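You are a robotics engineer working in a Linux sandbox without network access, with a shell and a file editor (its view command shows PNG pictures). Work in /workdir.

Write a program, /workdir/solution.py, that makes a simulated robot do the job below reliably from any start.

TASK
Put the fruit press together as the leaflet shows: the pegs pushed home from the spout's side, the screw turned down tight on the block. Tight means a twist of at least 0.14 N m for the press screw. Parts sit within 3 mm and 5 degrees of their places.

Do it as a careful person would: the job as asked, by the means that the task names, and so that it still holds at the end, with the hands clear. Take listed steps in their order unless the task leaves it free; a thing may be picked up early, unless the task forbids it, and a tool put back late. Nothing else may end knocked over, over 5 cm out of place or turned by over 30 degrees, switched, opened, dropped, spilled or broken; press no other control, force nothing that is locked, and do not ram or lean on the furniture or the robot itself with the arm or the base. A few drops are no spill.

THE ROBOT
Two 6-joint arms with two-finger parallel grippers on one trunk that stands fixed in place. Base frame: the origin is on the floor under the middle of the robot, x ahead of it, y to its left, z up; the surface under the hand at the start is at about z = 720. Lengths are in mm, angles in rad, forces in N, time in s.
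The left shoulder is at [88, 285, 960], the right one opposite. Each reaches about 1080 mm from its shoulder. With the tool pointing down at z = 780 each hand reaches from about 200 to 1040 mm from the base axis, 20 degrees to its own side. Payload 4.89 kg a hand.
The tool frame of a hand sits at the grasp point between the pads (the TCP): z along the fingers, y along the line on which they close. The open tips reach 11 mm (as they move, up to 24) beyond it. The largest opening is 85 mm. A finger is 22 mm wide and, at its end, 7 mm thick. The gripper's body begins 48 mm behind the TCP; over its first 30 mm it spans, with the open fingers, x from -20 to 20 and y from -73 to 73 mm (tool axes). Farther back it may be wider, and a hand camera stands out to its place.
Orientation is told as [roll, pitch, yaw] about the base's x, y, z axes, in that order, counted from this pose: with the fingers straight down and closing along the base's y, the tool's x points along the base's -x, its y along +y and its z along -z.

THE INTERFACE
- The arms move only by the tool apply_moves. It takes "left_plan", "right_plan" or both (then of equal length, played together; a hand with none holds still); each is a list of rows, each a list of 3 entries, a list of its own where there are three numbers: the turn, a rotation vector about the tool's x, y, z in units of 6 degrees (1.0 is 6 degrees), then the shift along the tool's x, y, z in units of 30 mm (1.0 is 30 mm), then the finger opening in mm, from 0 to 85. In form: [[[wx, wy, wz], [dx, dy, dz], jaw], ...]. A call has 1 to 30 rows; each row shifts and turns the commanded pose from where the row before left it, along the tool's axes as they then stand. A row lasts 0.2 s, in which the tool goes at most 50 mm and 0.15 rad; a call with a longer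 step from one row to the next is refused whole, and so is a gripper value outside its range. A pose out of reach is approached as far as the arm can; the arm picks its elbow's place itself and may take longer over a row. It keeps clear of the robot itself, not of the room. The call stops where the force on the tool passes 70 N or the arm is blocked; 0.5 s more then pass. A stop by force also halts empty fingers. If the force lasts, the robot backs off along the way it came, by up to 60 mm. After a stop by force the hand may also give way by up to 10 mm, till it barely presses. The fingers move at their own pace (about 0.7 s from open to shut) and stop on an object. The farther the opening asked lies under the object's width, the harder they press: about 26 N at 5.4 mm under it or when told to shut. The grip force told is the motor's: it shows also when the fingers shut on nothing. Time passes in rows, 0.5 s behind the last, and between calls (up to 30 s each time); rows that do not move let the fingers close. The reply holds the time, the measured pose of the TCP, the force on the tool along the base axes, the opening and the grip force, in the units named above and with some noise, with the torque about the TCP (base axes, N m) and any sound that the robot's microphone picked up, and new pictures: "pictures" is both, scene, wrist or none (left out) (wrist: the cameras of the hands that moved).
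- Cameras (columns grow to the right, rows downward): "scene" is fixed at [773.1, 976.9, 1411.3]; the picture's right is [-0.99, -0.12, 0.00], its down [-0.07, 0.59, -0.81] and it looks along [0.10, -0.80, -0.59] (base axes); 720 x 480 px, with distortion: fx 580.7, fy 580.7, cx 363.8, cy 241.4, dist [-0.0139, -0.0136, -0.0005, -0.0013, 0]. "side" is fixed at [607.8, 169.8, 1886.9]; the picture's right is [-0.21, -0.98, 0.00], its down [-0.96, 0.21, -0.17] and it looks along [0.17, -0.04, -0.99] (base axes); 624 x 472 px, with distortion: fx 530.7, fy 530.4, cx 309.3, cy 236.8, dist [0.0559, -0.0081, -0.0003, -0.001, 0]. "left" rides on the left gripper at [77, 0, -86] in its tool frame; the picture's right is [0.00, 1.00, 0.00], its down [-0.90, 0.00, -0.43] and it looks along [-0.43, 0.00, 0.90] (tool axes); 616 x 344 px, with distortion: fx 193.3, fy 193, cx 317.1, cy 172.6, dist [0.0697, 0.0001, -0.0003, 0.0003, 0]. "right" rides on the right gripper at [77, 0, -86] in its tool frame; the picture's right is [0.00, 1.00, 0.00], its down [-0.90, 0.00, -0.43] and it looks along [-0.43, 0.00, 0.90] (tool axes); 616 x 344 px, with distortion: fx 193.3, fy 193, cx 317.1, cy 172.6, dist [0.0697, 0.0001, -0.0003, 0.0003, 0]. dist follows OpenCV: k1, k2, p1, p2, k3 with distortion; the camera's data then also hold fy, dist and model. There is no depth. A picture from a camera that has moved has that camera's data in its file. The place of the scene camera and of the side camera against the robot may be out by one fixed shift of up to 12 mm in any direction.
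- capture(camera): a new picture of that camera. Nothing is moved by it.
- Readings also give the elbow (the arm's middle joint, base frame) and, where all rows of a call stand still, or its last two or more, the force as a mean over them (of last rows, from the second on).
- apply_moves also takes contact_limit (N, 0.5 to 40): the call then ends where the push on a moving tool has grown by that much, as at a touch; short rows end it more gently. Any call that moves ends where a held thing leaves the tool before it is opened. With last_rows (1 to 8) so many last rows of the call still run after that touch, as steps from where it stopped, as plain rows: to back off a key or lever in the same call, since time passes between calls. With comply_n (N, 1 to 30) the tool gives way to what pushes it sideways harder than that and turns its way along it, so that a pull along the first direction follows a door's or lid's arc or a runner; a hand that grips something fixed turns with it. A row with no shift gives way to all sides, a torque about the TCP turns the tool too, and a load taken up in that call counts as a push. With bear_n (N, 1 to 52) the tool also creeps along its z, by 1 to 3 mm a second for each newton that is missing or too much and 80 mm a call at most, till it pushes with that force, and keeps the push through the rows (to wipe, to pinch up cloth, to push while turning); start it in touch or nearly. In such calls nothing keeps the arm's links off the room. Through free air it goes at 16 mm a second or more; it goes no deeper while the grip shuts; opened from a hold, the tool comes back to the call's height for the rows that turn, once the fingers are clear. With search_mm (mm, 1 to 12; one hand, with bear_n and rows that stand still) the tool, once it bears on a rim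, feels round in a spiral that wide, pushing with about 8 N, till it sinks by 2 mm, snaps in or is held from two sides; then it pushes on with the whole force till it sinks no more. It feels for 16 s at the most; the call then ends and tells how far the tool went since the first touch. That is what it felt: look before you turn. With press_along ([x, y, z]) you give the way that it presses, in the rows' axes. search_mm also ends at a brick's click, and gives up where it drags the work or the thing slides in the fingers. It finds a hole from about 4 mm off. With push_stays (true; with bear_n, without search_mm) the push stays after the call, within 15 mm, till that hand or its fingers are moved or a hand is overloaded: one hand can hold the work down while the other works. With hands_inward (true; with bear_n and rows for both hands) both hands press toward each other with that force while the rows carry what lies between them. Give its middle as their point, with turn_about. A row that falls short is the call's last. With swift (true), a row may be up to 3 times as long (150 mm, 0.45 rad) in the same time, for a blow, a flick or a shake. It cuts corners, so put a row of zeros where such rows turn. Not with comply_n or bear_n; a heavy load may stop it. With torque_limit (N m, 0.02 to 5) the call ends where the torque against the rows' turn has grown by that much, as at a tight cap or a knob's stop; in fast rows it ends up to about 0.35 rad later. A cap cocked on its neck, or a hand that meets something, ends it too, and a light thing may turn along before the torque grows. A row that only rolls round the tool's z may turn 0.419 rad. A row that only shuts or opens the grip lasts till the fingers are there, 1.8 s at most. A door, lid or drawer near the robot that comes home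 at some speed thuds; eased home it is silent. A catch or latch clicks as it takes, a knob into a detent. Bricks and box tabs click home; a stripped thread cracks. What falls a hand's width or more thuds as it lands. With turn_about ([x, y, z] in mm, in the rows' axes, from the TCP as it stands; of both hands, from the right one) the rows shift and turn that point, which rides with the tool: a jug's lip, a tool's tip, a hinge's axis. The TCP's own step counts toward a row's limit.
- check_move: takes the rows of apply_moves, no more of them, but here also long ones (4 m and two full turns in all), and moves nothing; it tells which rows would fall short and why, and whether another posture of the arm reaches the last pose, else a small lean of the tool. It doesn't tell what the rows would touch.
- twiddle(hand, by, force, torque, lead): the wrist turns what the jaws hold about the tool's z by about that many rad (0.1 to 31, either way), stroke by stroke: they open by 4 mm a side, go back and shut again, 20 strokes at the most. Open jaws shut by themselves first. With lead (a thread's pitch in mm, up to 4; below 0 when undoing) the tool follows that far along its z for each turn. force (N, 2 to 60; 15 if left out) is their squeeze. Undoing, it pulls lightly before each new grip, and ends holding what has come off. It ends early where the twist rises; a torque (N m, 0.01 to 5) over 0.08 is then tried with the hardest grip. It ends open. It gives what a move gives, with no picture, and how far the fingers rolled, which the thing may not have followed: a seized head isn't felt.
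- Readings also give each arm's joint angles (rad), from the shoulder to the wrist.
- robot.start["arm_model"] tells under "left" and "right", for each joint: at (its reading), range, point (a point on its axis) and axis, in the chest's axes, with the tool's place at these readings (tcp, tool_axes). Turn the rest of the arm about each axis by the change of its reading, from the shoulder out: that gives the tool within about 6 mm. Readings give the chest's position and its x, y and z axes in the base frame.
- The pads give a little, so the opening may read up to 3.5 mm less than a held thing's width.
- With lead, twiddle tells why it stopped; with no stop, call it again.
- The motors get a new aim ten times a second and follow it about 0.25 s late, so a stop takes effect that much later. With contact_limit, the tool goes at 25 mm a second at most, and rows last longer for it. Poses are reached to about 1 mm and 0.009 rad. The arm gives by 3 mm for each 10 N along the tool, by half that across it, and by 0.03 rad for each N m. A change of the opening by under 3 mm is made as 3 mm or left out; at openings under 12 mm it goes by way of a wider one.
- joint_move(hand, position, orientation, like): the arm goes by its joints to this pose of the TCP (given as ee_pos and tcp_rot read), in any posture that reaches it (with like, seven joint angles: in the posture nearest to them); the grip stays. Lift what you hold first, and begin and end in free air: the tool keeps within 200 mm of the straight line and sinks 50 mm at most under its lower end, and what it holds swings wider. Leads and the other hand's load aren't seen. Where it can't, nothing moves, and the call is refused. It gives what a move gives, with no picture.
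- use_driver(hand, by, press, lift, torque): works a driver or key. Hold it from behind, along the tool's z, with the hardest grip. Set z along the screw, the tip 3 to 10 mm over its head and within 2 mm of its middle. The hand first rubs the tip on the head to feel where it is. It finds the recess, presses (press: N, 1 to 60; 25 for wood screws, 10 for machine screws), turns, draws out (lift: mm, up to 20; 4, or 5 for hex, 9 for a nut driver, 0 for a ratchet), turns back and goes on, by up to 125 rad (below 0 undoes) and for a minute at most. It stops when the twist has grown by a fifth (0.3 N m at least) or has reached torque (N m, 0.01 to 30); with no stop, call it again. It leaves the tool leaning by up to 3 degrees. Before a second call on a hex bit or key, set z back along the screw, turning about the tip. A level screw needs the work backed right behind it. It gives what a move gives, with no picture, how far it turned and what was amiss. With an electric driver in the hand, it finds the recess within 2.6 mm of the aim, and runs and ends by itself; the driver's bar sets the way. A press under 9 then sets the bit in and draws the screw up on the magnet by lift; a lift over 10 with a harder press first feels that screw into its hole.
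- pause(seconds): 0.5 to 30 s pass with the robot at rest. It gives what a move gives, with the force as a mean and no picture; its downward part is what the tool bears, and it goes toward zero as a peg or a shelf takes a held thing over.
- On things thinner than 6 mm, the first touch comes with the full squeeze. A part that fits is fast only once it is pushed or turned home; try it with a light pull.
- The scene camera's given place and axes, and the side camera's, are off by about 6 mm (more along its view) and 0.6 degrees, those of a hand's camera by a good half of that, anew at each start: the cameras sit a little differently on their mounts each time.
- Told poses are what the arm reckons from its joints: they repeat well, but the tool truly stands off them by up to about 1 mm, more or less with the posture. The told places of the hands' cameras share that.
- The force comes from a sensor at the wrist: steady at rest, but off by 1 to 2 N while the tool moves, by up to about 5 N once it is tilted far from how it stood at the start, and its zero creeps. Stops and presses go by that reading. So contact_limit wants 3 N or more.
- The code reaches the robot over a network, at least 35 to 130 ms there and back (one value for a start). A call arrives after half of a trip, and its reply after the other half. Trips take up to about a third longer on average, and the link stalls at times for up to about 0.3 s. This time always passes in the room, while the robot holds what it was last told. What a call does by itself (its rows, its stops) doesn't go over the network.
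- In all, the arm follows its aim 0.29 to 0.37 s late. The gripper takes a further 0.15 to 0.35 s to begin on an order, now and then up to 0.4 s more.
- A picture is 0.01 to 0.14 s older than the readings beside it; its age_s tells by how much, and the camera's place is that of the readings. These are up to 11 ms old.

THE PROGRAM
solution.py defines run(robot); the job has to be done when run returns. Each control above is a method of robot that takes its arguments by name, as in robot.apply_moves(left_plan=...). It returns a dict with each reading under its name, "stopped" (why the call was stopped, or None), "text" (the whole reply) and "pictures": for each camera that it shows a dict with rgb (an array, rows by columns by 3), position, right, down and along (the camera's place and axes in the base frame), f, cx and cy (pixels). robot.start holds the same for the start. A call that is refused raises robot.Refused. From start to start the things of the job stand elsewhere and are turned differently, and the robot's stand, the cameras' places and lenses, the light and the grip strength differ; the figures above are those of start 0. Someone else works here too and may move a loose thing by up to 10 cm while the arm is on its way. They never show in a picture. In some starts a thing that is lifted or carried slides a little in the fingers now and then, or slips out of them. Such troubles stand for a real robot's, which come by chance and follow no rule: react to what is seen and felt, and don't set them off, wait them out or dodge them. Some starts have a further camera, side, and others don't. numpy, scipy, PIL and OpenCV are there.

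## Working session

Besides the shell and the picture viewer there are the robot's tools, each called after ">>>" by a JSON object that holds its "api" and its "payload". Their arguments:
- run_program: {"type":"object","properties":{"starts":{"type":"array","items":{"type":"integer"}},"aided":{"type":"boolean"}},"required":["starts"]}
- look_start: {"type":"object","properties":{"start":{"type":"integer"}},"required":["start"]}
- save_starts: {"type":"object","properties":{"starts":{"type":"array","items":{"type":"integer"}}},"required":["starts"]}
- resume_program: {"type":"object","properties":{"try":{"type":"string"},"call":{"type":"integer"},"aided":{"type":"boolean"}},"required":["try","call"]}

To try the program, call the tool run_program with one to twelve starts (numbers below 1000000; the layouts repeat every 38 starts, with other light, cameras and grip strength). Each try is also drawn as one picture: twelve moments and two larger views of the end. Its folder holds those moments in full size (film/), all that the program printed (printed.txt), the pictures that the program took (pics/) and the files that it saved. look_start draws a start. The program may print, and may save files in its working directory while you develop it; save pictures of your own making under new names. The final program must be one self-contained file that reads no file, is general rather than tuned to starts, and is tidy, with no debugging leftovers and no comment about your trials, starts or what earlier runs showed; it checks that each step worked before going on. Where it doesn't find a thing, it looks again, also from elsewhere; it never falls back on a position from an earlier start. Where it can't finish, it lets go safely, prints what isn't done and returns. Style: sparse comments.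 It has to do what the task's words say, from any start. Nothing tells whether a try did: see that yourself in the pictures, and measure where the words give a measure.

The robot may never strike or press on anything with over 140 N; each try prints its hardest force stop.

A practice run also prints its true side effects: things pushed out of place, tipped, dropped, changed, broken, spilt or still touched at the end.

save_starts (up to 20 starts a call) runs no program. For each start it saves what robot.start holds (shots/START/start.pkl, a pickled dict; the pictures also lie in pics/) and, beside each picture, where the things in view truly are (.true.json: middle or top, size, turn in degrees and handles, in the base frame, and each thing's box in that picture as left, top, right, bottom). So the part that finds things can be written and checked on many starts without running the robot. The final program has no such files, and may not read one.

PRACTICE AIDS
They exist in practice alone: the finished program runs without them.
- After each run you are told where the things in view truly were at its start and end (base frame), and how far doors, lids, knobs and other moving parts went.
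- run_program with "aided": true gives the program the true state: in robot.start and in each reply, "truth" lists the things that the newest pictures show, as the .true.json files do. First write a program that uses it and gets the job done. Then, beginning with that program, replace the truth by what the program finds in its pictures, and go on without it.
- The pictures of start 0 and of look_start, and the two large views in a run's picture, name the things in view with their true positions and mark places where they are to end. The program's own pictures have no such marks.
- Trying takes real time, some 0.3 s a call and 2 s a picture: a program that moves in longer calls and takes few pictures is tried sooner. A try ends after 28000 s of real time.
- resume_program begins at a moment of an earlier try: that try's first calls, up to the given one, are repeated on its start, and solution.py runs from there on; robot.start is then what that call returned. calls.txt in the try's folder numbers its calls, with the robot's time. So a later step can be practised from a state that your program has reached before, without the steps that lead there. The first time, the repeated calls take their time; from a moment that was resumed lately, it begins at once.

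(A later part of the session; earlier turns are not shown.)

View /workdir/dev/v/a.png

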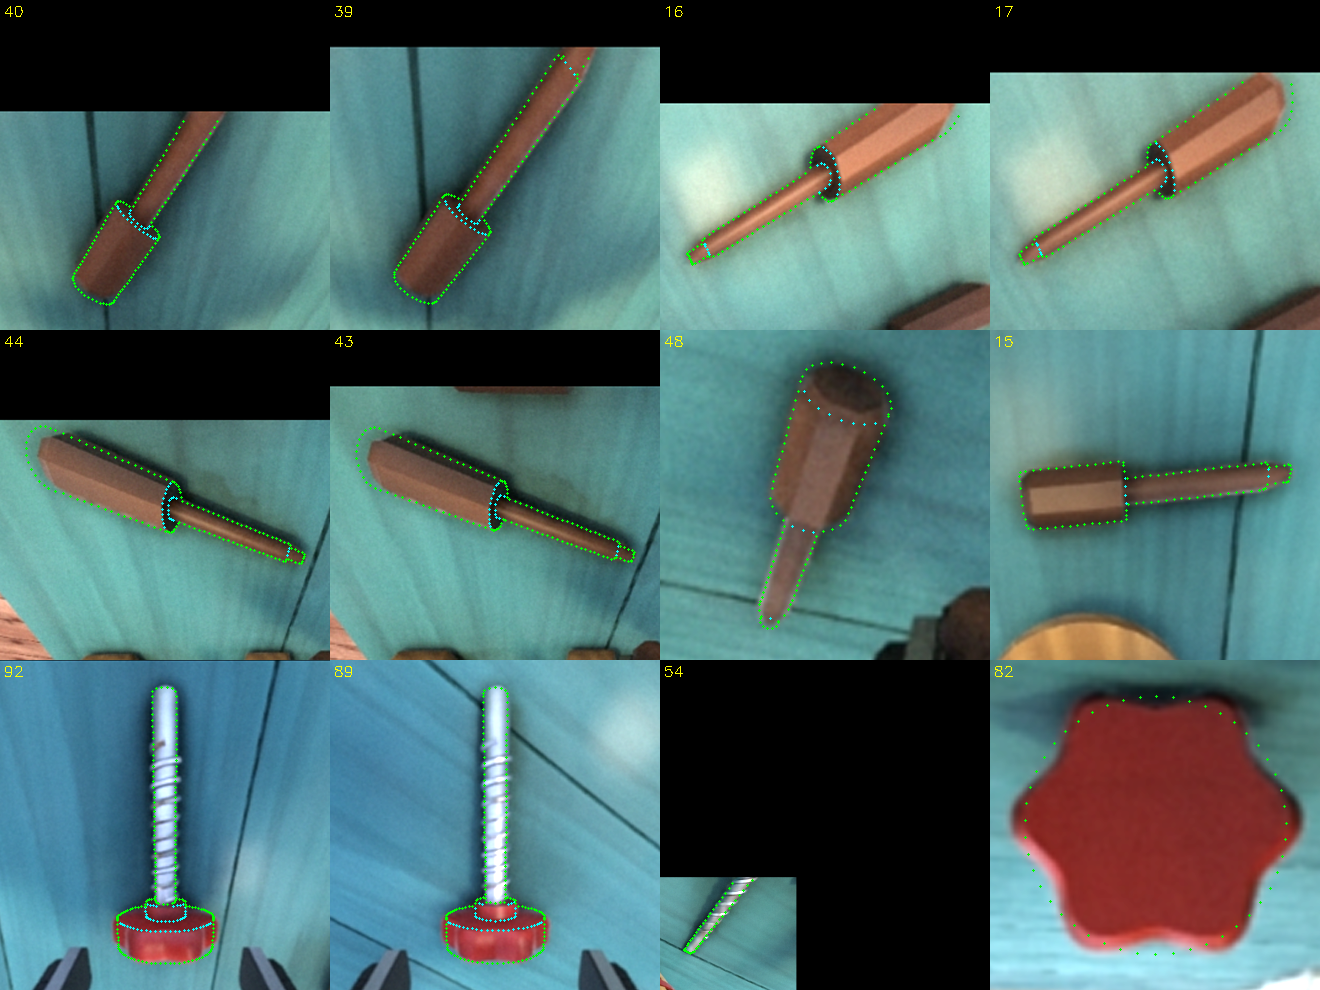

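```bash
cd /workdir && ls -la . src dev runs | head -100 && wc -l src/* dev/*.py
```

```text
.:
total 108
drwxr-xr-x  9 agent agent  4096 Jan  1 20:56 .
drwxr-xr-x 22 root  root   4096 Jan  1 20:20 ..
drwxr-xr-x  2 agent agent  4096 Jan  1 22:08 __pycache__
drwxr-xr-x  3 agent agent  4096 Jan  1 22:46 dev
drwxr-xr-x  2 agent agent  4096 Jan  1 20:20 pics
drwxr-xr-x 28 agent agent  4096 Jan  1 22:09 runs
drwxr-xr-x 40 agent agent  4096 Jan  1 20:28 shots
-rw-r--r--  1 agent agent 70574 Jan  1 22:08 solution.py
drwxr-xr-x  2 agent agent  4096 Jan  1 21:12 src
drwxr-xr-x  3 agent agent  4096 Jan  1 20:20 start0

dev:
total 240
drwxr-xr-x 3 agent agent  4096 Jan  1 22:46 .
drwxr-xr-x 9 agent agent  4096 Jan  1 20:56 ..
-rw-r--r-- 1 agent agent 45473 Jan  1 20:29 all.txt
-rw-r--r-- 1 agent agent  6531 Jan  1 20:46 ba.py
-rwxr-xr-x 1 agent agent   166 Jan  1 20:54 build.sh
-rw-r--r-- 1 agent agent  1104 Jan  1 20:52 cols.py
-rw-r--r-- 1 agent agent   417 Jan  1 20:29 common.py
-rw-r--r-- 1 agent agent   366 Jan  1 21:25 crop.py
-rw-r--r-- 1 agent agent  1882 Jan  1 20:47 dims.json
-rw-r--r-- 1 agent agent   932 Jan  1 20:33 e1.py
-rw-r--r-- 1 agent agent  1815 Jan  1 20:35 e2.py
-rw-r--r-- 1 agent agent  1205 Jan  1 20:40 e3.py
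-rw-r--r-- 1 agent agent  2163 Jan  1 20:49 e4.py
-rw-r--r-- 1 agent agent   993 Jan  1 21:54 hooks.py
-rw-r--r-- 1 agent agent  1118 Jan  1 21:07 lay.py
-rw-r--r-- 1 agent agent  2394 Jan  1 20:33 lib0.py
-rw-r--r-- 1 agent agent   586 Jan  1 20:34 mont.py
-rw-r--r-- 1 agent agent  2569 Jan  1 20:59 off.py
-rw-r--r-- 1 agent agent  3194 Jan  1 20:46 param.py
-rw-r--r-- 1 agent agent  1746 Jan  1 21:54 rec.py
-rw-r--r-- 1 agent agent   603 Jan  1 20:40 showlog.py
-rw-r--r-- 1 agent agent 63658 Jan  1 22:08 sol.py
-rw-r--r-- 1 agent agent  5923 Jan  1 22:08 t1.py
-rw-r--r-- 1 agent agent  2458 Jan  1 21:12 t_plan.py
-rw-r--r-- 1 agent agent   934 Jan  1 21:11 t_site.py
-rw-r--r-- 1 agent agent   478 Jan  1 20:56 t_survey.py
-rw-r--r-- 1 agent agent   421 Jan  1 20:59 td.py
-rw-r--r-- 1 agent agent   825 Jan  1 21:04 tp.py
drwxr-xr-x 2 agent agent  4096 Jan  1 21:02 v
-rw-r--r-- 1 agent agent  3463 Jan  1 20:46 vis0.py
-rw-r--r-- 1 agent agent   593 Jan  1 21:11 world0.py
-rw-r--r-- 1 agent agent  1672 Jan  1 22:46 zoom.py

runs:
total 112
drwxr-xr-x 28 agent agent 4096 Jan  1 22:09 .
drwxr-xr-x  9 agent agent 4096 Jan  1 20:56 ..
drwxr-xr-x  4 agent agent 4096 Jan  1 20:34 003_start0
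drwxr-xr-x  4 agent agent 4096 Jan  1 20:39 004_start5
drwxr-xr-x  4 agent agent 4096 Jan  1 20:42 005_start0
drwxr-xr-x  4 agent agent 4096 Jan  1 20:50 006_start0
drwxr-xr-x  4 agent agent 4096 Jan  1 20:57 007_start1
drwxr-xr-x  4 agent agent 4096 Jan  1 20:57 007_start11
drwxr-xr-x  4 agent agent 4096 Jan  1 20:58 007_start13
drwxr-xr-x  4 agent agent 4096 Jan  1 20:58 007_start16
drwxr-xr-x  4 agent agent 4096 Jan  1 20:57 007_start2
drwxr-xr-x  4 agent agent 4096 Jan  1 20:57 007_start21
drwxr-xr-x  4 agent agent 4096 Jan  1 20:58 007_start22
drwxr-xr-x  4 agent agent 4096 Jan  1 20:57 007_start28
drwxr-xr-x  4 agent agent 4096 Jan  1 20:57 007_start30
drwxr-xr-x  4 agent agent 4096 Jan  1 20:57 007_start31
drwxr-xr-x  4 agent agent 4096 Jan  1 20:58 007_start37
drwxr-xr-x  4 agent agent 4096 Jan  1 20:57 007_start4
drwxr-xr-x  4 agent agent 4096 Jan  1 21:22 008_start4
drwxr-xr-x  4 agent agent 4096 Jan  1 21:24 008_start5
drwxr-xr-x  4 agent agent 4096 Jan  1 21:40 009_start4
drwxr-xr-x  4 agent agent 4096 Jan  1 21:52 009_start5
drwxr-xr-x  4 agent agent 4096 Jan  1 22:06 010_start5
drwxr-xr-x  4 agent agent 4096 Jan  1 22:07 010_start6
drwxr-xr-x  4 agent agent 4096 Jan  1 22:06 010_start7
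drwxr-xr-x  4 agent agent 4096 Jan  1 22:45 011_start5
drwxr-xr-x  4 agent agent 4096 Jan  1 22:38 011_start6
drwxr-xr-x  4 agent agent 4096 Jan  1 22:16 011_start7

src:
total 92
drwxr-xr-x 2 agent agent  4096 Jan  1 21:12 .
drwxr-xr-x 9 agent agent  4096 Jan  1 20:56 ..
-rw-r--r-- 1 agent agent  5400 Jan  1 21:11 a_geom.py
-rw-r--r-- 1 agent agent  6156 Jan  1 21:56 b_shapes.py
-rw-r--r-- 1 agent agent  4959 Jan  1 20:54 c_arm.py
-rw-r--r-- 1 agent agent 17687 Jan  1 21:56 d_vision.py
-rw-r--r-- 1 agent agent  8220 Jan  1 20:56 e_motion.py
-rw-r--r-- 1 agent agent  1707 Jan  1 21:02 f_look.py
-rw-r--r-- 1 agent agent  5900 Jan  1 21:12 g_plan.py
-rw-r--r-- 1 agent agent  6328 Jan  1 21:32 h_hands.py
-rw-r--r-- 1 agent agent  7301 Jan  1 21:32 i_job.py
   171 src/a_geom.py
   129 src/b_shapes.py
   103 src/c_arm.py
   334 src/d_vision.py
   178 src/e_motion.py
    36 src/f_look.py
   120 src/g_plan.py
   134 src/h_hands.py
   146 src/i_job.py
   119 dev/ba.py
    22 dev/cols.py
    11 dev/common.py
     5 dev/crop.py
    18 dev/e1.py
    32 dev/e2.py
    35 dev/e3.py
    48 dev/e4.py
    23 dev/hooks.py
    19 dev/lay.py
    48 dev/lib0.py
    11 dev/mont.py
    51 dev/off.py
    42 dev/param.py
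    28 dev/rec.py
    10 dev/showlog.py
  1351 dev/sol.py
   115 dev/t1.py
    42 dev/t_plan.py
    15 dev/t_site.py
    13 dev/t_survey.py
     9 dev/td.py
    14 dev/tp.py
    62 dev/vis0.py
    15 dev/world0.py
    24 dev/zoom.py
  3533 total
```

```bash
cd /workdir && cat src/a_geom.py src/b_shapes.py src/c_arm.py
```

```text
"""Assembles the fruit press: posts, lower pegs, basket, block, beam, upper pegs, screw."""
import collections
import functools
import itertools

import cv2
import numpy as np
from scipy import ndimage
from scipy.spatial.distance import cdist
from scipy.spatial.transform import Rotation

X, Y, Z = np.eye(3)
DOWN = np.diag([-1.0, 1.0, -1.0])
HANDS = ("left", "right")
rad = np.radians
norm = np.linalg.norm


def unit(v):
    v = np.asarray(v, float)
    return v / np.maximum(norm(v, axis=-1, keepdims=True), 1e-12)


def turn(vector):
    return cv2.Rodrigues(np.asarray(vector, float))[0]


def rotvec(R):
    return Rotation.from_matrix(R).as_rotvec()


def frame(p=(0, 0, 0), R=None):
    T = np.eye(4)
    T[:3, 3] = p
    if R is not None:
        T[:3, :3] = R
    return T


def spin(axis, angle):
    return frame(R=turn(axis * angle))


def flat(x, y, z, yaw):
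    return frame((x, y, z), turn(Z * yaw))


def inv(T):
    return frame(-T[:3, :3].T @ T[:3, 3], T[:3, :3].T)


def apply(T, points):
    return np.asarray(points, float) @ T[:3, :3].T + T[:3, 3]


def shifted(T, d):
    return frame(d) @ T


def heading(v):
    return np.arctan2(v[1], v[0])


def wrap(angle):
    return (angle + np.pi) % (2 * np.pi) - np.pi


def angle_between(a, b):
    return np.arccos(np.clip(unit(a) @ unit(b), -1, 1))


def gap(A, B):
    """Distance and angle between two poses."""
    return norm(A[:3, 3] - B[:3, 3]), norm(rotvec(A[:3, :3].T @ B[:3, :3]))


def blend(A, B, s):
    w = rotvec(A[:3, :3].T @ B[:3, :3])
    return frame(A[:3, 3] * (1 - s) + B[:3, 3] * s, A[:3, :3] @ turn(w * s))


# ---------------------------------------------------------------- solids

TABLE, WOOD, RED, METAL, BROWN, HOLE, OTHER = range(7)


def line_points(a, b, step):
    a, b = np.asarray(a, float), np.asarray(b, float)
    n = max(1, int(round(norm(b - a) / step)))
    s = (np.arange(n)[:, None] + 0.5) / n
    return a + s * (b - a), np.tile(unit(b - a), (n, 1))


def slab(o, d, lo, hi):
    d = np.where(np.abs(d) < 1e-9, 1e-9, d)
    a, b = (lo - o) / d, (hi - o) / d
    return np.minimum(a, b), np.maximum(a, b)


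class Box:
    def __init__(self, x, y, z, stuff=WOOD, traced=True):
        self.lo, self.hi = np.sort(np.array([x, y, z], float), axis=1).T
        self.stuff, self.traced = stuff, traced

    def hit(self, o, d):
        near, far = slab(o, d, self.lo, self.hi)
        t = near.max(1)
        return np.where((t < far.min(1)) & (t > 0), t, np.inf), near.argmax(1)

    def distance(self, P):
        q = np.maximum(self.lo - P, P - self.hi)
        return norm(np.maximum(q, 0), axis=-1) + np.minimum(q.max(-1), 0)

    def edges(self, eye, step):
        for k in range(3):
            i, j = (k + 1) % 3, (k + 2) % 3
            if self.hi[k] - self.lo[k] < 2 and self.stuff == HOLE:
                continue
            for u, v in itertools.product((self.lo[i], self.hi[i]), (self.lo[j], self.hi[j])):
                a, b = self.lo.copy(), self.hi.copy()
                a[i] = b[i] = u
                a[j] = b[j] = v
                yield line_points(a, b, step)


class Rod:
    """A cylinder or tube along one axis of its part."""

    def __init__(self, axis, span, r, stuff=WOOD, at=(0, 0, 0), bore=0.0, traced=True):
        self.k, self.across = axis, [(axis + 1) % 3, (axis + 2) % 3]
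        self.span, self.r, self.bore = sorted(span), r, bore
        self.at, self.stuff, self.traced = np.array(at, float), stuff, traced

    def hit(self, o, d):
        o2, d2 = (o - self.at)[self.across], d[:, self.across]
        a, b = np.maximum((d2 * d2).sum(1), 1e-12), d2 @ o2

        def within(r):
            disc = b * b - a * (o2 @ o2 - r * r)
            root = np.sqrt(np.maximum(disc, 0))
            return np.where(disc > 0, (-b - root) / a, np.inf), (root - b) / a

        near, far = slab(o[self.k], d[:, self.k], *self.span)
        enter, leave = within(self.r)
        t, face = np.maximum(near, enter), (enter > near).astype(int)
        if self.bore:
            enter, out = within(self.bore)
            hollow = (t > enter) & (t < out)
            t, face = np.where(hollow, out, t), np.where(hollow, 2, face)
        return np.where((t < np.minimum(far, leave)) & (t > 0), t, np.inf), face

    def distance(self, P):
        r = norm((P - self.at)[..., self.across], axis=-1)
        a = np.maximum(r - self.r, self.bore - r) if self.bore else r - self.r
        b = np.maximum(self.span[0] - P[..., self.k], P[..., self.k] - self.span[1])
        return np.hypot(np.maximum(a, 0), np.maximum(b, 0)) + np.minimum(np.maximum(a, b), 0)

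    def edges(self, eye, step):
        axis, (u, v) = np.eye(3)[self.k], np.eye(3)[self.across]
        for r in filter(None, (self.r, self.bore)):
            n = max(12, int(2 * np.pi * round(r) / step))
            a = np.arange(n)[:, None] * 2 * np.pi / n
            for s in self.span:
                yield self.at + axis * s + r * (np.cos(a) * u + np.sin(a) * v), np.cos(a) * v - np.sin(a) * u
        if eye is not None and self.stuff != HOLE:
            e = (eye - self.at)[self.across]
            if norm(e) > self.r:
                for side in (-1, 1):
                    a = heading(e) + side * np.arccos(self.r / norm(e))
                    p = self.at + self.r * (np.cos(a) * u + np.sin(a) * v)
                    yield line_points(p + axis * self.span[0], p + axis * self.span[1], step)


# ---------------------------------------------------------------- the parts

POST_X, SIDE_Y, SILL_TOP, POST_FOOT = 92.0, 24.0, 55.0, 18.0
LOW_HOLE, HIGH_HOLE, SHOULDER = 17.0, 206.2, 172.0
PAN_R, PAN_FLOOR, PAN_TOP = 52.2, 67.0, 89.0
PULP_TOP, BASKET_TOP, BLOCK_TOP, NUT_TOP = 54.0, 80.0, 46.0, 38.0
PEG_HEAD, PEG_SHAFT = 32.0, 51.0
SCREW_TIP, KNOB, SCREW_TOP = 24.0, 110.0, 118.0


def around(half, middle=0.0):
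    return middle - half, middle + half


class Shape:
    """Solids in the part's frame; rests are the ways in which it can lie on the table."""

    def __init__(self, solids, rests, yaws, level=8.0):
        self.solids, self.rests, self.yaws, self.level = solids, rests, yaws, level
        self.body = [s for s in solids if s.stuff != HOLE]
        self.points = np.vstack([p for s in self.body for p, _ in s.edges(None, 11.0)])
        self.middle = (self.points.min(0) + self.points.max(0)) / 2
        self.radius = norm(self.points - self.middle, axis=1).max() + 3

    def distance(self, P):
        return np.min([s.distance(P) for s in self.body], axis=0)


def both_ends(make):
    return make(-POST_X) + make(POST_X)


def mortise(x, top):
    return Box(around(8.5, x), around(11.5), (top - 1, top + 0.05), HOLE)


UPRIGHT = [np.eye(4)]
LYING = spin(Y, np.pi / 2) @ frame((0, 0, -115))
SHAPES = {
    "base": Shape(
        [Box(around(125), around(SIDE_Y), (15, SILL_TOP)),
         Box(around(14.8, -52), around(80), (0, 15)), Box(around(14.8, 52), around(80), (0, 15)),
         Rod(2, (SILL_TOP, 65), 52), Rod(2, (65, PAN_FLOOR), 50.8, METAL, traced=False),
         Rod(2, (65, PAN_TOP), 53.7, METAL, bore=50.8), Rod(1, (52, 83), 5.6, METAL, at=(0, 0, 71))]
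        + both_ends(lambda x: [mortise(x, SILL_TOP),
                               Rod(1, around(SIDE_Y + 0.05), 4.5, HOLE, at=(x, 0, POST_FOOT + LOW_HOLE))]),
        UPRIGHT, 2 * np.pi),
    "beam": Shape(
        [Box(around(125), around(SIDE_Y), (0, 30)), Rod(2, (30, NUT_TOP), 18, RED),
         Rod(2, (NUT_TOP - 1, NUT_TOP + 0.05), 7.6, HOLE)] + both_ends(lambda x: [mortise(x, 30)]),
        UPRIGHT, np.pi),
    "post": Shape(
        [Box(around(13), around(17.5), (37, SHOULDER)),
         Box(around(8), around(11), (4, 37)), Box(around(8), around(11), (SHOULDER, 226)),
         Box(around(6), around(9), (0, 4)), Box(around(6), around(9), (226, 230)),
         Rod(1, around(11.05), 4.5, HOLE, at=(0, 0, LOW_HOLE)), Rod(1, around(11.05), 4.5, HOLE, at=(0, 0, HIGH_HOLE))],
        [frame((0, 0, 17.5)) @ LYING @ spin(Z, np.pi / 2), frame((0, 0, 13)) @ LYING], 2 * np.pi, 14.0),
    "basket": Shape(
        [Rod(2, (0, BASKET_TOP), 42.2, bore=36.1), Rod(2, (0, PULP_TOP), 36.1),
         Rod(2, (10, 18.4), 43.1, RED, bore=41.7), Rod(2, (61, 69.5), 43.1, RED, bore=41.7)],
        UPRIGHT, 0),
    "stand": Shape([Box(around(35), around(35), (0, 40)), Rod(2, (39, 40.05), 8.3, HOLE)], UPRIGHT, np.pi / 2),
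    "block": Shape(
        [Rod(2, (0, 12), 34.5), Rod(2, (12, BLOCK_TOP - 0.5), 17), Rod(2, (45, BLOCK_TOP), 15, METAL)], UPRIGHT, 0),
    "screw": Shape(
        [Rod(2, (0, 94), 5.3, METAL), Rod(2, (94, 102), 10.7, RED), Rod(2, (102, SCREW_TOP), 26.1, RED)],
        [frame((0, 0, 16)) @ spin(Y, rad(80)) @ frame((0, 0, -59))], 2 * np.pi, 17.0),
    "peg": Shape(
        [Rod(0, (-PEG_HEAD, 0), 8.6, BROWN), Rod(0, (0, 44), 3.8, BROWN), Rod(0, (44, PEG_SHAFT), 2.4, BROWN)],
        [frame((-9.5, 0, 8.3))], 2 * np.pi),
}
KIT = ["base", "beam", "post", "post", "basket", "stand", "block", "screw", "peg", "peg", "peg", "peg"]


class Part:
    def __init__(self, kind):
        self.kind, self.shape = kind, SHAPES[kind]
        self.pose = None
        self.holder = self.grip = None
        self.seat = None

    def middle(self, pose=None):
        return apply(self.pose if pose is None else pose, self.shape.middle)

    def distance(self, P, pose=None):
        """Distance of points from the part; only a lower bound for those far from it."""
        pose = self.pose if pose is None else pose
        d = norm(P - self.middle(pose), axis=-1) - self.shape.radius
        near = d < 90
        if near.any():
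            d[near] = self.shape.distance(apply(inv(pose), P[near]))
        return d


# ---------------------------------------------------------------- the gripper

def tip_reach(opening):
    """How far the finger tips stand out beyond the TCP."""
    return np.sqrt(57.5 ** 2 - (opening / 2 - 5.5) ** 2) - 33


def hand_hulls(opening):
    """Convex pieces of the gripper as its camera sees them."""
    t, h = tip_reach(opening), opening / 2
    finger = ([(11, h, t), (11, h + 7.5, t), (11, h, t - 38), (11, h + 9, t - 38)],
              [(14, h + 7, t - 24), (14, h + 16, t - 30), (14, h + 32, t - 57), (14, h + 1, t - 57), (14, h + 1, t - 38)],
              [(20, h, t - 48), (20, h + 14, t - 48), (20, 6, -84), (20, 20, -90)],
              [(14, h + 32, t - 55), (14, h + 20, t - 55), (14, 66, -75), (14, 30, -90)])
    hulls = [[(k * x, s * y, z) for x, y, z in piece for k in (-1, 1)] for piece in finger for s in (-1, 1)]
    return hulls + [list(itertools.product((-22, 22), (-37, 37), (-54, -90)))]


@functools.lru_cache(None)
def hand_balls(opening):
    """The gripper, its camera and the last link as rows of x, y, z, radius; pads have radius 0."""
    t, h = tip_reach(opening), opening / 2
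    finger = [(x, h + y, t - z, 0) for x in (-11, 0, 11) for y in (0, 7.5) for z in (0, 8, 17, 27)]
    knuckle = np.array([54 + opening / 10, -69 - opening * 0.3])
    for s in (0, 0.5, 1):
        y, z = np.array([h + 22, t - 57]) * (1 - s) + knuckle * s
        finger += [(x, y, z, 11) for x in (-5, 5)]
        y, z = np.array([h + 8, t - 53]) * (1 - s) + np.array([13, -84]) * s
        finger += [(x, y, z, 8) for x in (-12, 12)]
    finger += [(x, h + 10, t - 38, 8) for x in (-6, 6)] + [(0, 40, -88, 18), (0, 14, -92, 26)]
    balls = [(x, s * y, z, r) for x, y, z, r in finger for s in (-1, 1)]
    balls += [(0, 0, z, 39) for z in (-112, -135, -160, -185)] + [(0, 0, z, 43) for z in (-212, -240, -268)]
    return np.array(balls + [(80, 0, -97, 25), (66, 0, -118, 18), (48, 0, -132, 16)], float)


# ---------------------------------------------------------------- the arms

class Trouble(Exception):
    """A step did not go as planned."""


class Arm:
    def __init__(self, robot, name):
        self.robot, self.name = robot, name
        self.side = 1 if name == "left" else -1
        start = robot.start
        model = start["arm_model"][name]
        point, across = np.array(model["point"], float), np.array(model["axis"][1], float)
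        self.origin = point[0] + start["chest position"]
        self.offset = (point[5] - point[0]) @ across
        in_plane = point - np.outer(point @ across, across)
        self.upper, self.fore = norm(in_plane[3] - in_plane[1]), norm(in_plane[4] - in_plane[3])
        self.wrist = (point[6] - point[5]) @ unit(np.cross(np.array(model["tool_axes"][2]), across))
        self.length = (np.array(model["tcp"]) - point[5]) @ np.array(model["tool_axes"][2])
        self.mount = None
        self.correction = np.zeros(6)
        self.held = None
        self.read(start)
        self.aim, self.jaw = self.pose, min(self.width, 85.0)

    def read(self, reply):
        angles = reply[self.name + "_tcp_rot"]
        self.pose = frame(reply[self.name + "_ee_pos"], Rotation.from_euler("xyz", angles).as_matrix() @ DOWN)
        self.force = np.array(reply[self.name + "_force"], float)
        self.torque = np.array(reply[self.name + "_ft_torque"], float)
        self.width = reply[self.name + "_width"]
        if self.held:
            self.held.pose = self.pose @ self.held.grip

    def solve(self, T):
        """Angles (swing, shoulder, elbow, wrist lean, wrist bend, roll) and the reach to spare."""
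        x, z = T[:3, 0], T[:3, 2]
        W = T[:3, 3] - self.length * z - self.origin
        swing = heading(W) - np.arcsin(self.offset / max(np.hypot(W[0], W[1]), 200))
        ahead, across = np.array([np.cos(swing), np.sin(swing), 0]), np.array([-np.sin(swing), np.cos(swing), 0])
        m = unit(np.cross(z, across))
        V = W - self.wrist * m
        d, u, f = np.hypot(V @ ahead, V[2]), self.upper, self.fore
        elbow = np.arccos(np.clip((d * d - u * u - f * f) / (2 * u * f), -1, 1))
        shoulder = np.arctan2(V @ ahead, V[2]) - np.arctan2(f * np.sin(elbow), u + f * np.cos(elbow))
        bend = np.arccos(np.clip(-self.side * z @ across, -1, 1))
        roll = np.arctan2(np.cross(m, x) @ z, -m @ x)
        return np.array([swing, shoulder, elbow, np.arctan2(m @ ahead, m[2]), bend, roll]), u + f - d

    def chain(self, q):
        """Tool pose, elbow, end of the forearm and the two wrist centres for these angles."""
        ahead, across = np.array([np.cos(q[0]), np.sin(q[0]), 0]), np.array([-np.sin(q[0]), np.cos(q[0]), 0])
        elbow = self.origin + self.upper * (np.sin(q[1]) * ahead + np.cos(q[1]) * Z)
        end = elbow + self.fore * (np.sin(q[1] + q[2]) * ahead + np.cos(q[1] + q[2]) * Z)
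        m = np.sin(q[3]) * ahead + np.cos(q[3]) * Z
        first = end + self.offset * across
        second = first + self.wrist * m
        z = np.sin(q[4]) * np.cross(across, m) - self.side * np.cos(q[4]) * across
        x = turn(-z * q[5]) @ -m
        return frame(second + self.length * z, np.array([x, np.cross(z, x), z]).T), elbow, end, first, second

    def slack(self, T):
        """Room to the nearest limit of reach or joints, in mm or degrees."""
        q, reach = self.solve(T)
        lean, bend, roll = np.degrees(q[3:])
        return min(reach, 150 - np.degrees(q[2]), 171 - abs(roll), bend - 14, 146 - bend, lean + 35, 150 - lean)

    def balls(self, T, opening):
        _, elbow, end, first, second = self.chain(self.solve(T)[0])
        hand = hand_balls(int(round(opening)))
        links = [(*(a + (b - a) * s), r) for a, b, r, steps in (
            (first, second, 44, (-0.3, 0.1, 0.55)), (end, first, 46, (-0.1, 0.25, 0.6)),
            (end, elbow, 46, np.arange(0.12, 0.8, 0.11)), (end, elbow, 66, (0.9, 1))) for s in steps]
        return np.vstack([np.c_[apply(T, hand[:, :3]), hand[:, 3]], links])

    def rows(self, poses, jaw):
        rows, last = [], self.aim
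        for T in poses:
            step = inv(last) @ T
            rows.append([(rotvec(step[:3, :3]) / rad(6)).tolist(), (step[:3, 3] / 30).tolist(), float(jaw)])
            last = T
        return rows


def straight(A, B, step=40.0, twist=0.13):
    """Evenly spaced poses from A (left out) to B."""
    d, a = gap(A, B)
    n = int(np.ceil(max(d / step, a / twist, 1e-6)))
    return [blend(A, B, (i + 1) / n) for i in range(n)]


def thinned(start, poses, step, twist):
    """As few of the poses as keep every row within the step and the twist."""
    kept, last, waiting = [], start, None
    for T in poses:
        d, a = gap(last, T)
        if waiting is not None and (d > step or a > twist):
            kept += straight(last, waiting, step, twist)
            last = waiting
        waiting = T
    return kept + straight(last, waiting, step, twist)
```

```bash
cd /workdir && cat src/d_vision.py
```

```text
# ---------------------------------------------------------------- seeing

COLOURS = np.array([(62, 108, 110), (165, 115, 65), (150, 42, 36), (160, 160, 170), (85, 55, 44), (35, 22, 12), (0, 0, 0)])
WARM = np.isin(np.arange(7), (WOOD, RED, BROWN))
CELL = 3.0
GRID = np.stack(np.meshgrid(np.arange(300, 1350, CELL), np.arange(-800, 900, CELL), indexing="ij"), -1)

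# Expected deviations of a pose: three shifts in mm, three turns in hundredths of a radian.
ON_TABLE = np.array([30, 30, 0, 0, 0, 30.0])
STANDING = np.array([3, 3, 0, 0, 0, 3.0])
ANY_WAY = np.array([8, 8, 8, 10, 10, 10.0])
IN_FINGERS = np.array([10, 0.7, 10, 1.5, 20, 1.5])
MOUNT = np.array([4, 4, 4, 0.5, 0.5, 0.5])


def bump(x):
    return frame(x[:3], turn(x[3:] / 100))


def lookup(table, P):
    index = np.round((P[..., :2] - GRID[0, 0]) / CELL).astype(int)
    return table[np.clip(index[..., 0], 0, GRID.shape[0] - 1), np.clip(index[..., 1], 0, GRID.shape[1] - 1)]


def pixels(image, uv):
    uv = uv.astype(np.float32)
    return cv2.remap(image, uv[..., 0], uv[..., 1], cv2.INTER_LINEAR, borderMode=cv2.BORDER_REPLICATE)


@functools.lru_cache(None)
def template(kind, rest):
    """A part's footprint by the millimetre, with a ring of opposite weight round it."""
    shape = SHAPES[kind]
    span = np.arange(-int(shape.radius) - 20, int(shape.radius) + 21.0)
    inside = np.zeros((len(span),) * 2, bool)
    for height in (shape.level, 24, 40):
        P = np.stack(np.meshgrid(span, span, [height], indexing="ij"), -1)[:, :, 0]
        inside |= shape.distance(apply(inv(shape.rests[rest]), P)) < 0.8
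    outside = ndimage.distance_transform_edt(~inside)
    ring = (outside > 3) & (outside < 15)
    return cv2.blur((inside / inside.sum() - ring / ring.sum()).astype(np.float32), (3, 3))


def camera_pose(picture):
    u, _, vt = np.linalg.svd(np.array([picture["right"], picture["down"], picture["along"]], float).T)
    return frame(picture["position"], u @ vt)


class View:
    """A picture from a hand's camera, with both grippers masked out."""

    def __init__(self, picture, arm, other):
        self.arm, self.told = arm, camera_pose(picture)
        self.tool = self.told @ inv(arm.mount)
        self.f = np.array([picture["f"], picture.get("fy", picture["f"])], float)
        self.c = np.array([picture["cx"], picture["cy"]], float)
        self.dist = np.array(picture.get("dist", np.zeros(5)), float)
        self.image = cv2.GaussianBlur(np.asarray(picture["rgb"], np.float32), (0, 0), 0.6)
        self.update()
        hidden = np.zeros(self.image.shape[:2], np.uint8)
        for hull in hand_hulls(arm.width):
            cv2.fillConvexPoly(hidden, cv2.convexHull(np.round(self.project(apply(self.tool, hull))).astype(np.int32)), 1)
        for *centre, r in other.balls(other.pose, other.width):
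            C = apply(inv(self.pose), centre)
            if C[2] > 0.4 * norm(C) and C[2] > r + 10:
                size = (r + 4) * self.f[0] * norm(C) / C[2] ** 2
                cv2.circle(hidden, np.round(self.project(np.array(centre))).astype(int).tolist(), int(size), 1, -1)
        hidden[[0, -1]] = hidden[:, [0, -1]] = 1
        self.room = cv2.distanceTransform(1 - hidden, cv2.DIST_L2, 3)

    def update(self):
        self.pose = self.told @ bump(self.arm.correction)
        self.eye, self.back = self.pose[:3, 3], inv(self.pose)

    def project(self, P):
        C = apply(self.back, P)
        depth = np.maximum(C[..., 2], 1e-2)
        x, y = C[..., 0] / depth, C[..., 1] / depth
        r2 = np.minimum(x * x + y * y, 6)
        k1, k2, p1, p2, k3 = self.dist
        g = 1 + r2 * (k1 + r2 * (k2 + r2 * k3))
        uv = np.stack([x * g + 2 * p1 * x * y + p2 * (r2 + 2 * x * x), y * g + p1 * (r2 + 2 * y * y) + 2 * p2 * x * y], -1)
        return np.where(C[..., 2:] > 10, np.clip(uv * self.f + self.c, -5e3, 5e3), -5e3)

    def shows(self, uv, margin):
        rows, columns = self.room.shape
        index = np.round(uv).astype(int)
        return self.room[np.clip(index[..., 1], 0, rows - 1), np.clip(index[..., 0], 0, columns - 1)] > margin

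    def rays(self, uv):
        K = np.array([[self.f[0], 0, self.c[0]], [0, self.f[1], self.c[1]], [0, 0, 1]])
        xy = cv2.undistortPoints(uv.reshape(-1, 1, 2), K, self.dist).reshape(-1, 2)
        return unit(np.c_[xy, np.ones(len(xy))]) @ self.pose[:3, :3].T

    def bare(self):
        """How much each pixel looks like the blue-green table top."""
        r, g, b = np.moveaxis(self.image + 4, 2, 0)
        return np.clip(0.5 - (np.log(r / np.minimum(g, b * 1.15)) + 0.2) / 0.2, 0, 1)


class World:
    """What is known of the table and of the parts on it."""

    def __init__(self):
        self.parts = [Part(kind) for kind in KIT]
        self.z = 720.0
        self.table = self.ground = np.ones(GRID.shape[:2], bool)
        self.fixture_gap = np.full(GRID.shape[:2], 1e3)

    def known(self):
        return [p for p in self.parts if p.pose is not None]

    def cast(self, eye, rays):
        """Depth, material and face that each ray meets first."""
        depth, face = np.full(len(rays), np.inf), np.full(len(rays), -1)
        ground = eye + rays * ((self.z - eye[2]) / np.minimum(rays[:, 2], -1e-3))[:, None]
        stuff = np.where(lookup(self.ground, ground), TABLE, OTHER)
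        for n, part in enumerate(self.known()):
            to = part.middle() - eye
            near = np.flatnonzero(to @ to - (rays @ to) ** 2 < part.shape.radius ** 2)
            if not len(near):
                continue
            o, d = apply(inv(part.pose), eye), rays[near] @ part.pose[:3, :3]
            for m, solid in enumerate(part.shape.solids):
                t, side = solid.hit(o, d)
                first = t < depth[near]
                k = near[first]
                depth[k], stuff[k], face[k] = t[first], solid.stuff, (n * 20 + m) * 4 + side[first]
        return depth, stuff, face

    def outline(self, view, part):
        """The part's edges that the view should show, with the change of colour expected across each."""
        distance = norm(part.middle() - view.eye)
        if distance > 520:
            return None
        eye, step = apply(inv(part.pose), view.eye), np.clip(distance / 65, 1.6, 6)
        edges = [(p, d, np.full(len(p), i)) for i, s in enumerate(part.shape.solids) if s.traced
                 for p, d in s.edges(eye, step)]
        P, D, solid = (np.concatenate(column) for column in zip(*edges))
        uv = view.project(apply(part.pose, P))
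        along = view.project(apply(part.pose, P + 0.5 * D)) - uv
        keep = view.shows(uv, 3.5) & (norm(along, axis=1) * norm(P - eye, axis=1) > 0.12 * view.f[0])
        if keep.sum() < 6:
            return None
        P, solid, uv, normal = P[keep], solid[keep], uv[keep], unit(along[keep])[:, ::-1] * (1, -1)
        to = apply(part.pose, P) - view.eye
        beside = view.rays(np.vstack([uv + normal * s for s in (-2, -0.15, 0.15, 2)]))
        depth, stuff, face = (a.reshape(5, -1) for a in self.cast(view.eye, np.vstack([unit(to), beside])))
        a, b = stuff[2], stuff[3]
        keep = (depth[0] > norm(to, axis=1) - 1) & (face[2] != face[3]) & (stuff[1] == a) & (stuff[4] == b)
        change = unit(COLOURS[b] - COLOURS[a])
        change[(a == TABLE) & WARM[b]] = unit((1, -0.55, -0.45))
        change[(b == TABLE) & WARM[a]] = -unit((1, -0.55, -0.45))
        vague = (a == b) | (a == OTHER) | (b == OTHER)
        return [column[keep] for column in (P, normal, change, vague, solid)] if keep.sum() >= 6 else None

    @staticmethod
    def measure(view, part, outline, reach):
        """Offsets in pixels from the outline to the nearest fitting edges, and their contrasts."""
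        P, normal, change, vague, _ = outline
        uv = view.project(apply(part.pose, P))
        s = np.arange(-reach - 1, reach + 1.01, 0.5)
        line = uv[:, None] + normal[:, None] * s[None, :, None]
        along = (normal[:, ::-1] * (1, -1))[:, None]
        profile = sum(pixels(view.image, line + along * q) for q in (-1.2, 0, 1.2)) / 3
        slope, s = profile[:, 2:] - profile[:, :-2], s[1:-1]
        e = np.where(vague[:, None], norm(slope, axis=2), np.einsum("nsc,nc->ns", slope, change))
        e = e * view.shows(line[:, 1:-1], 2) * 100 / np.maximum(profile.mean((1, 2)), 45)[:, None]
        peak = (e[:, 1:-1] >= e[:, :-2]) & (e[:, 1:-1] > e[:, 2:])
        j = np.argmax(e[:, 1:-1] * peak * np.exp(-0.5 * (s[1:-1] / reach) ** 2), 1)
        i = np.arange(len(j))
        before, top, after = e[i, j], e[i, j + 1], e[i, j + 2]
        offset = s[j + 1] + 0.25 * np.clip((before - after) / np.minimum(before - 2 * top + after, -1e-6), -1, 1)
        return offset, top * peak[i, j]

    def quality(self, views, part, tolerance=1.2):
        """The share of the part's clear edges that the views confirm, and the weight of that evidence."""
        seen, found = np.zeros((2, len(part.shape.solids)))
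        for view in views:
            outline = self.outline(view, part)
            if outline is not None:
                offset, contrast = self.measure(view, part, outline, 3)
                clear, solid = ~outline[3], outline[4]
                np.add.at(seen, solid, clear)
                np.add.at(found, solid, clear & (np.abs(offset) < tolerance) & (contrast > 4))
        weight = np.sqrt(seen)
        return (weight * found / np.maximum(seen, 1)).sum() / max(weight.sum(), 1e-6), weight.sum()

    def fit(self, views, freedom, reaches=(9, 7, 5, 3, 2, 1.5), calibrate=False):
        """Moves parts until their edges lie on those of the views.

        freedom maps a part, or a tuple of parts that move as one, to the deviations to expect.
        """
        groups = [g if isinstance(g, tuple) else (g,) for g in freedom]
        members = [(n, part) for n, group in enumerate(groups) for part in group]
        arms = list({v.arm: 0 for v in views}) if calibrate else []
        spread = np.concatenate([*freedom.values(), *[MOUNT] * len(arms), [5 * calibrate]])
        total, outlines = np.zeros(len(spread)), {}
        pivots = [p.holder.pose @ frame((0, 0, 10)) if p.holder else frame(p.middle()) for p, *_ in groups]
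        for number, reach in enumerate(reaches):
            H, g = np.zeros((len(spread), len(spread))), np.zeros(len(spread))
            for view, (n, part) in itertools.product(views, members):
                if number % 2 == 0:
                    outlines[view, part] = self.outline(view, part)
                outline = outlines[view, part]
                if outline is None:
                    continue
                offset, contrast = self.measure(view, part, outline, reach)
                W = apply(part.pose, outline[0])
                uv = view.project(W)
                G = np.stack([((view.project(W + 0.1 * e) - uv) * outline[1]).sum(1) * 10 for e in np.eye(3)], 1)
                J = np.zeros((len(W), len(spread)))
                movers = [(n, pivots[n], 1)] + ([(len(groups) + arms.index(view.arm), view.pose, -1)] if arms else [])
                for k, F, sign in movers:
                    J[:, 6 * k:6 * k + 6] = sign * np.c_[G @ F[:3, :3], np.cross(W - F[:3, 3], G) @ F[:3, :3] / 100]
                J[:, -1] = G[:, 2]
                w = np.clip(contrast / 12, 0, 1) * (contrast > 3.5) * np.where(outline[3], 0.35, 1)
                w = w * (np.abs(G).max(1) < 20) / (1 + (offset / max(0.3 * reach, 0.5)) ** 2)
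                H += J.T @ (J * w[:, None])
                g += J.T @ (w * offset)
            step = spread * np.linalg.solve(H * np.outer(spread, spread) + np.eye(len(spread)),
                                            spread * g - total / np.maximum(spread, 1e-9))
            total += step
            self.z += step[-1]
            for n, part in members:
                part.pose = shifted(pivots[n] @ bump(step[6 * n:6 * n + 6]) @ inv(pivots[n]) @ part.pose, Z * step[-1])
            for n, arm in enumerate(arms, len(groups)):
                arm.correction = arm.correction + step[6 * n:6 * n + 6]
            for view in views:
                view.update()

    def occupancy(self, views, height):
        """For each cell, how far the views agree that something is there at this height; 1 where unseen."""
        P = np.dstack([GRID, np.full(GRID.shape[:2], self.z + height)])
        bare, weight = np.zeros((2, *GRID.shape[:2]))
        for view in views:
            uv = view.project(P)
            w = view.shows(uv, 4) * (200 / norm(P - view.eye, axis=2)) ** 3
            bare += w * pixels(view.bare(), uv)
            weight += w
        return np.where(weight > 0.01, 1 - np.clip(bare / np.maximum(weight, 1e-9) * 1.8, 0, 1), 1).astype(np.float32)

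    def footprint(self, part, margin):
        covered = np.zeros(GRID.shape[:2], bool)
        near = norm(GRID - part.middle()[:2], axis=2) < part.shape.radius + margin
        for height in (part.shape.level, 24, 40):
            covered[near] |= part.distance(np.c_[GRID[near], np.full(near.sum(), self.z + height)]) < margin
        return covered

    def map_table(self, views):
        labels, count = ndimage.label(ndimage.binary_opening(self.occupancy(views, 0) < 0.3, iterations=2))
        if not count:
            raise Trouble("no table is in view")
        top = np.argwhere(labels == 1 + np.argmax(np.bincount(labels.ravel())[1:]))
        table = np.zeros(GRID.shape[:2], np.uint8)
        cv2.fillConvexPoly(table, cv2.convexHull(top[:, ::-1].astype(np.int32)), 1)
        self.table = self.ground = table > 0

    def map_fixtures(self, views):
        """Whatever stands on the table and is no part, such as the leaflet, is kept clear of."""
        rest = (self.occupancy(views, 4) > 0.5) & self.table
        for part in self.known():
            rest &= ~self.footprint(part, 30)
        rest = ndimage.binary_opening(rest, iterations=12)
        self.ground = self.table & ~ndimage.binary_dilation(rest, iterations=3)
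        if rest.any():
            self.fixture_gap = ndimage.distance_transform_edt(~rest) * CELL

    def guesses(self, part, occupied, count=8):
        """The poses on the table at which the part's footprint matches best."""
        shape, found = part.shape, []
        skip = 2 if shape.radius > 100 else 1
        occupied = cv2.blur(occupied, (2 * skip - 1,) * 2)[::skip, ::skip]
        half = int((shape.radius + 18) / (CELL * skip))
        for number, rest in enumerate(shape.rests):
            best, best_yaw = np.full(occupied.shape, -1.0), np.zeros(occupied.shape)
            plan = template(part.kind, number)
            for yaw in np.arange(0, shape.yaws + 1e-6, 8 / shape.radius):
                M = turn(Z * yaw)[:2, :2] * CELL * skip
                M = np.c_[M, len(plan) // 2 - M @ (half, half)]
                kernel = cv2.warpAffine(plan, M, (2 * half + 1,) * 2, flags=cv2.WARP_INVERSE_MAP | cv2.INTER_LINEAR)
                score = cv2.filter2D(occupied, -1, kernel * (CELL * skip) ** 2, borderType=cv2.BORDER_CONSTANT)
                best_yaw[score > best] = yaw
                best = np.maximum(best, score)
            for i, j in np.argwhere((best == ndimage.maximum_filter(best, 13)) & (best > 0.25)):
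                found.append((best[i, j], flat(*GRID[i * skip, j * skip], self.z, best_yaw[i, j]), rest))
        found.sort(key=lambda entry: -entry[0])
        turns = (0, np.pi) if shape.yaws > np.pi else (0,)
        return [[place @ spin(Z, t) @ rest for t in turns] for _, place, rest in found[:count]]

    def rested(self, part):
        """The pose in which the part comes to lie when it is let go just over the table."""
        shape = part.shape
        axis = {"peg": X, "screw": Z}.get(part.kind)
        if axis is not None:
            rest = shape.rests[0]
            yaw = heading(part.pose[:3, :3] @ axis) - heading(rest[:3, :3] @ axis)
        else:
            rest = max((r @ spin(Z, t) for r in shape.rests for t in (0, np.pi)), key=lambda r: r[2, :3] @ part.pose[2, :3])
            yaw = heading((part.pose[:3, :3] @ rest[:3, :3].T)[:, 0])
        pose = flat(0, 0, self.z, yaw) @ rest
        return shifted(pose, (part.middle() - part.middle(pose)) * (1, 1, 0))

    def freedom(self, part):
        return ON_TABLE + (0, 0, 1, 2, 2, 0) if part.kind == "screw" else ON_TABLE

    def detect(self, views, parts, tolerance=1.2):
        """Looks for these parts, of unknown place, on the table."""
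        maps, inner = {}, ndimage.binary_erosion(self.table, iterations=4) & self.ground
        hidden = ndimage.maximum_filter(self.occupancy(views, 0) * inner, 7) * self.ground
        for part in parts:
            level = part.shape.level
            if level not in maps:
                maps[level] = np.minimum(self.occupancy(views, level), hidden)
            occupied = maps[level].copy()
            for other in self.known():
                occupied[self.footprint(other, 7)] = 0
            best = (0.55, None)
            for variants in self.guesses(part, occupied):
                spot = part.middle(variants[0])
                near = sorted(views, key=lambda v: norm(v.eye - spot) + 1e3 * (not v.shows(v.project(spot), 12)))[:4]
                fits = []
                for part.pose in variants:
                    self.fit(near, {part: self.freedom(part)})
                    fits.append((*self.quality(near, part, tolerance), part.pose))
                score, weight, pose = max(fits, key=lambda entry: (entry[0] - 0.4) * entry[1])
                if score > best[0] and weight > 7:
                    best = (score, pose)
                if best[0] > 0.72:
                    break
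            part.pose = best[1]
            log("detect", part.kind, round(best[0], 2))
```

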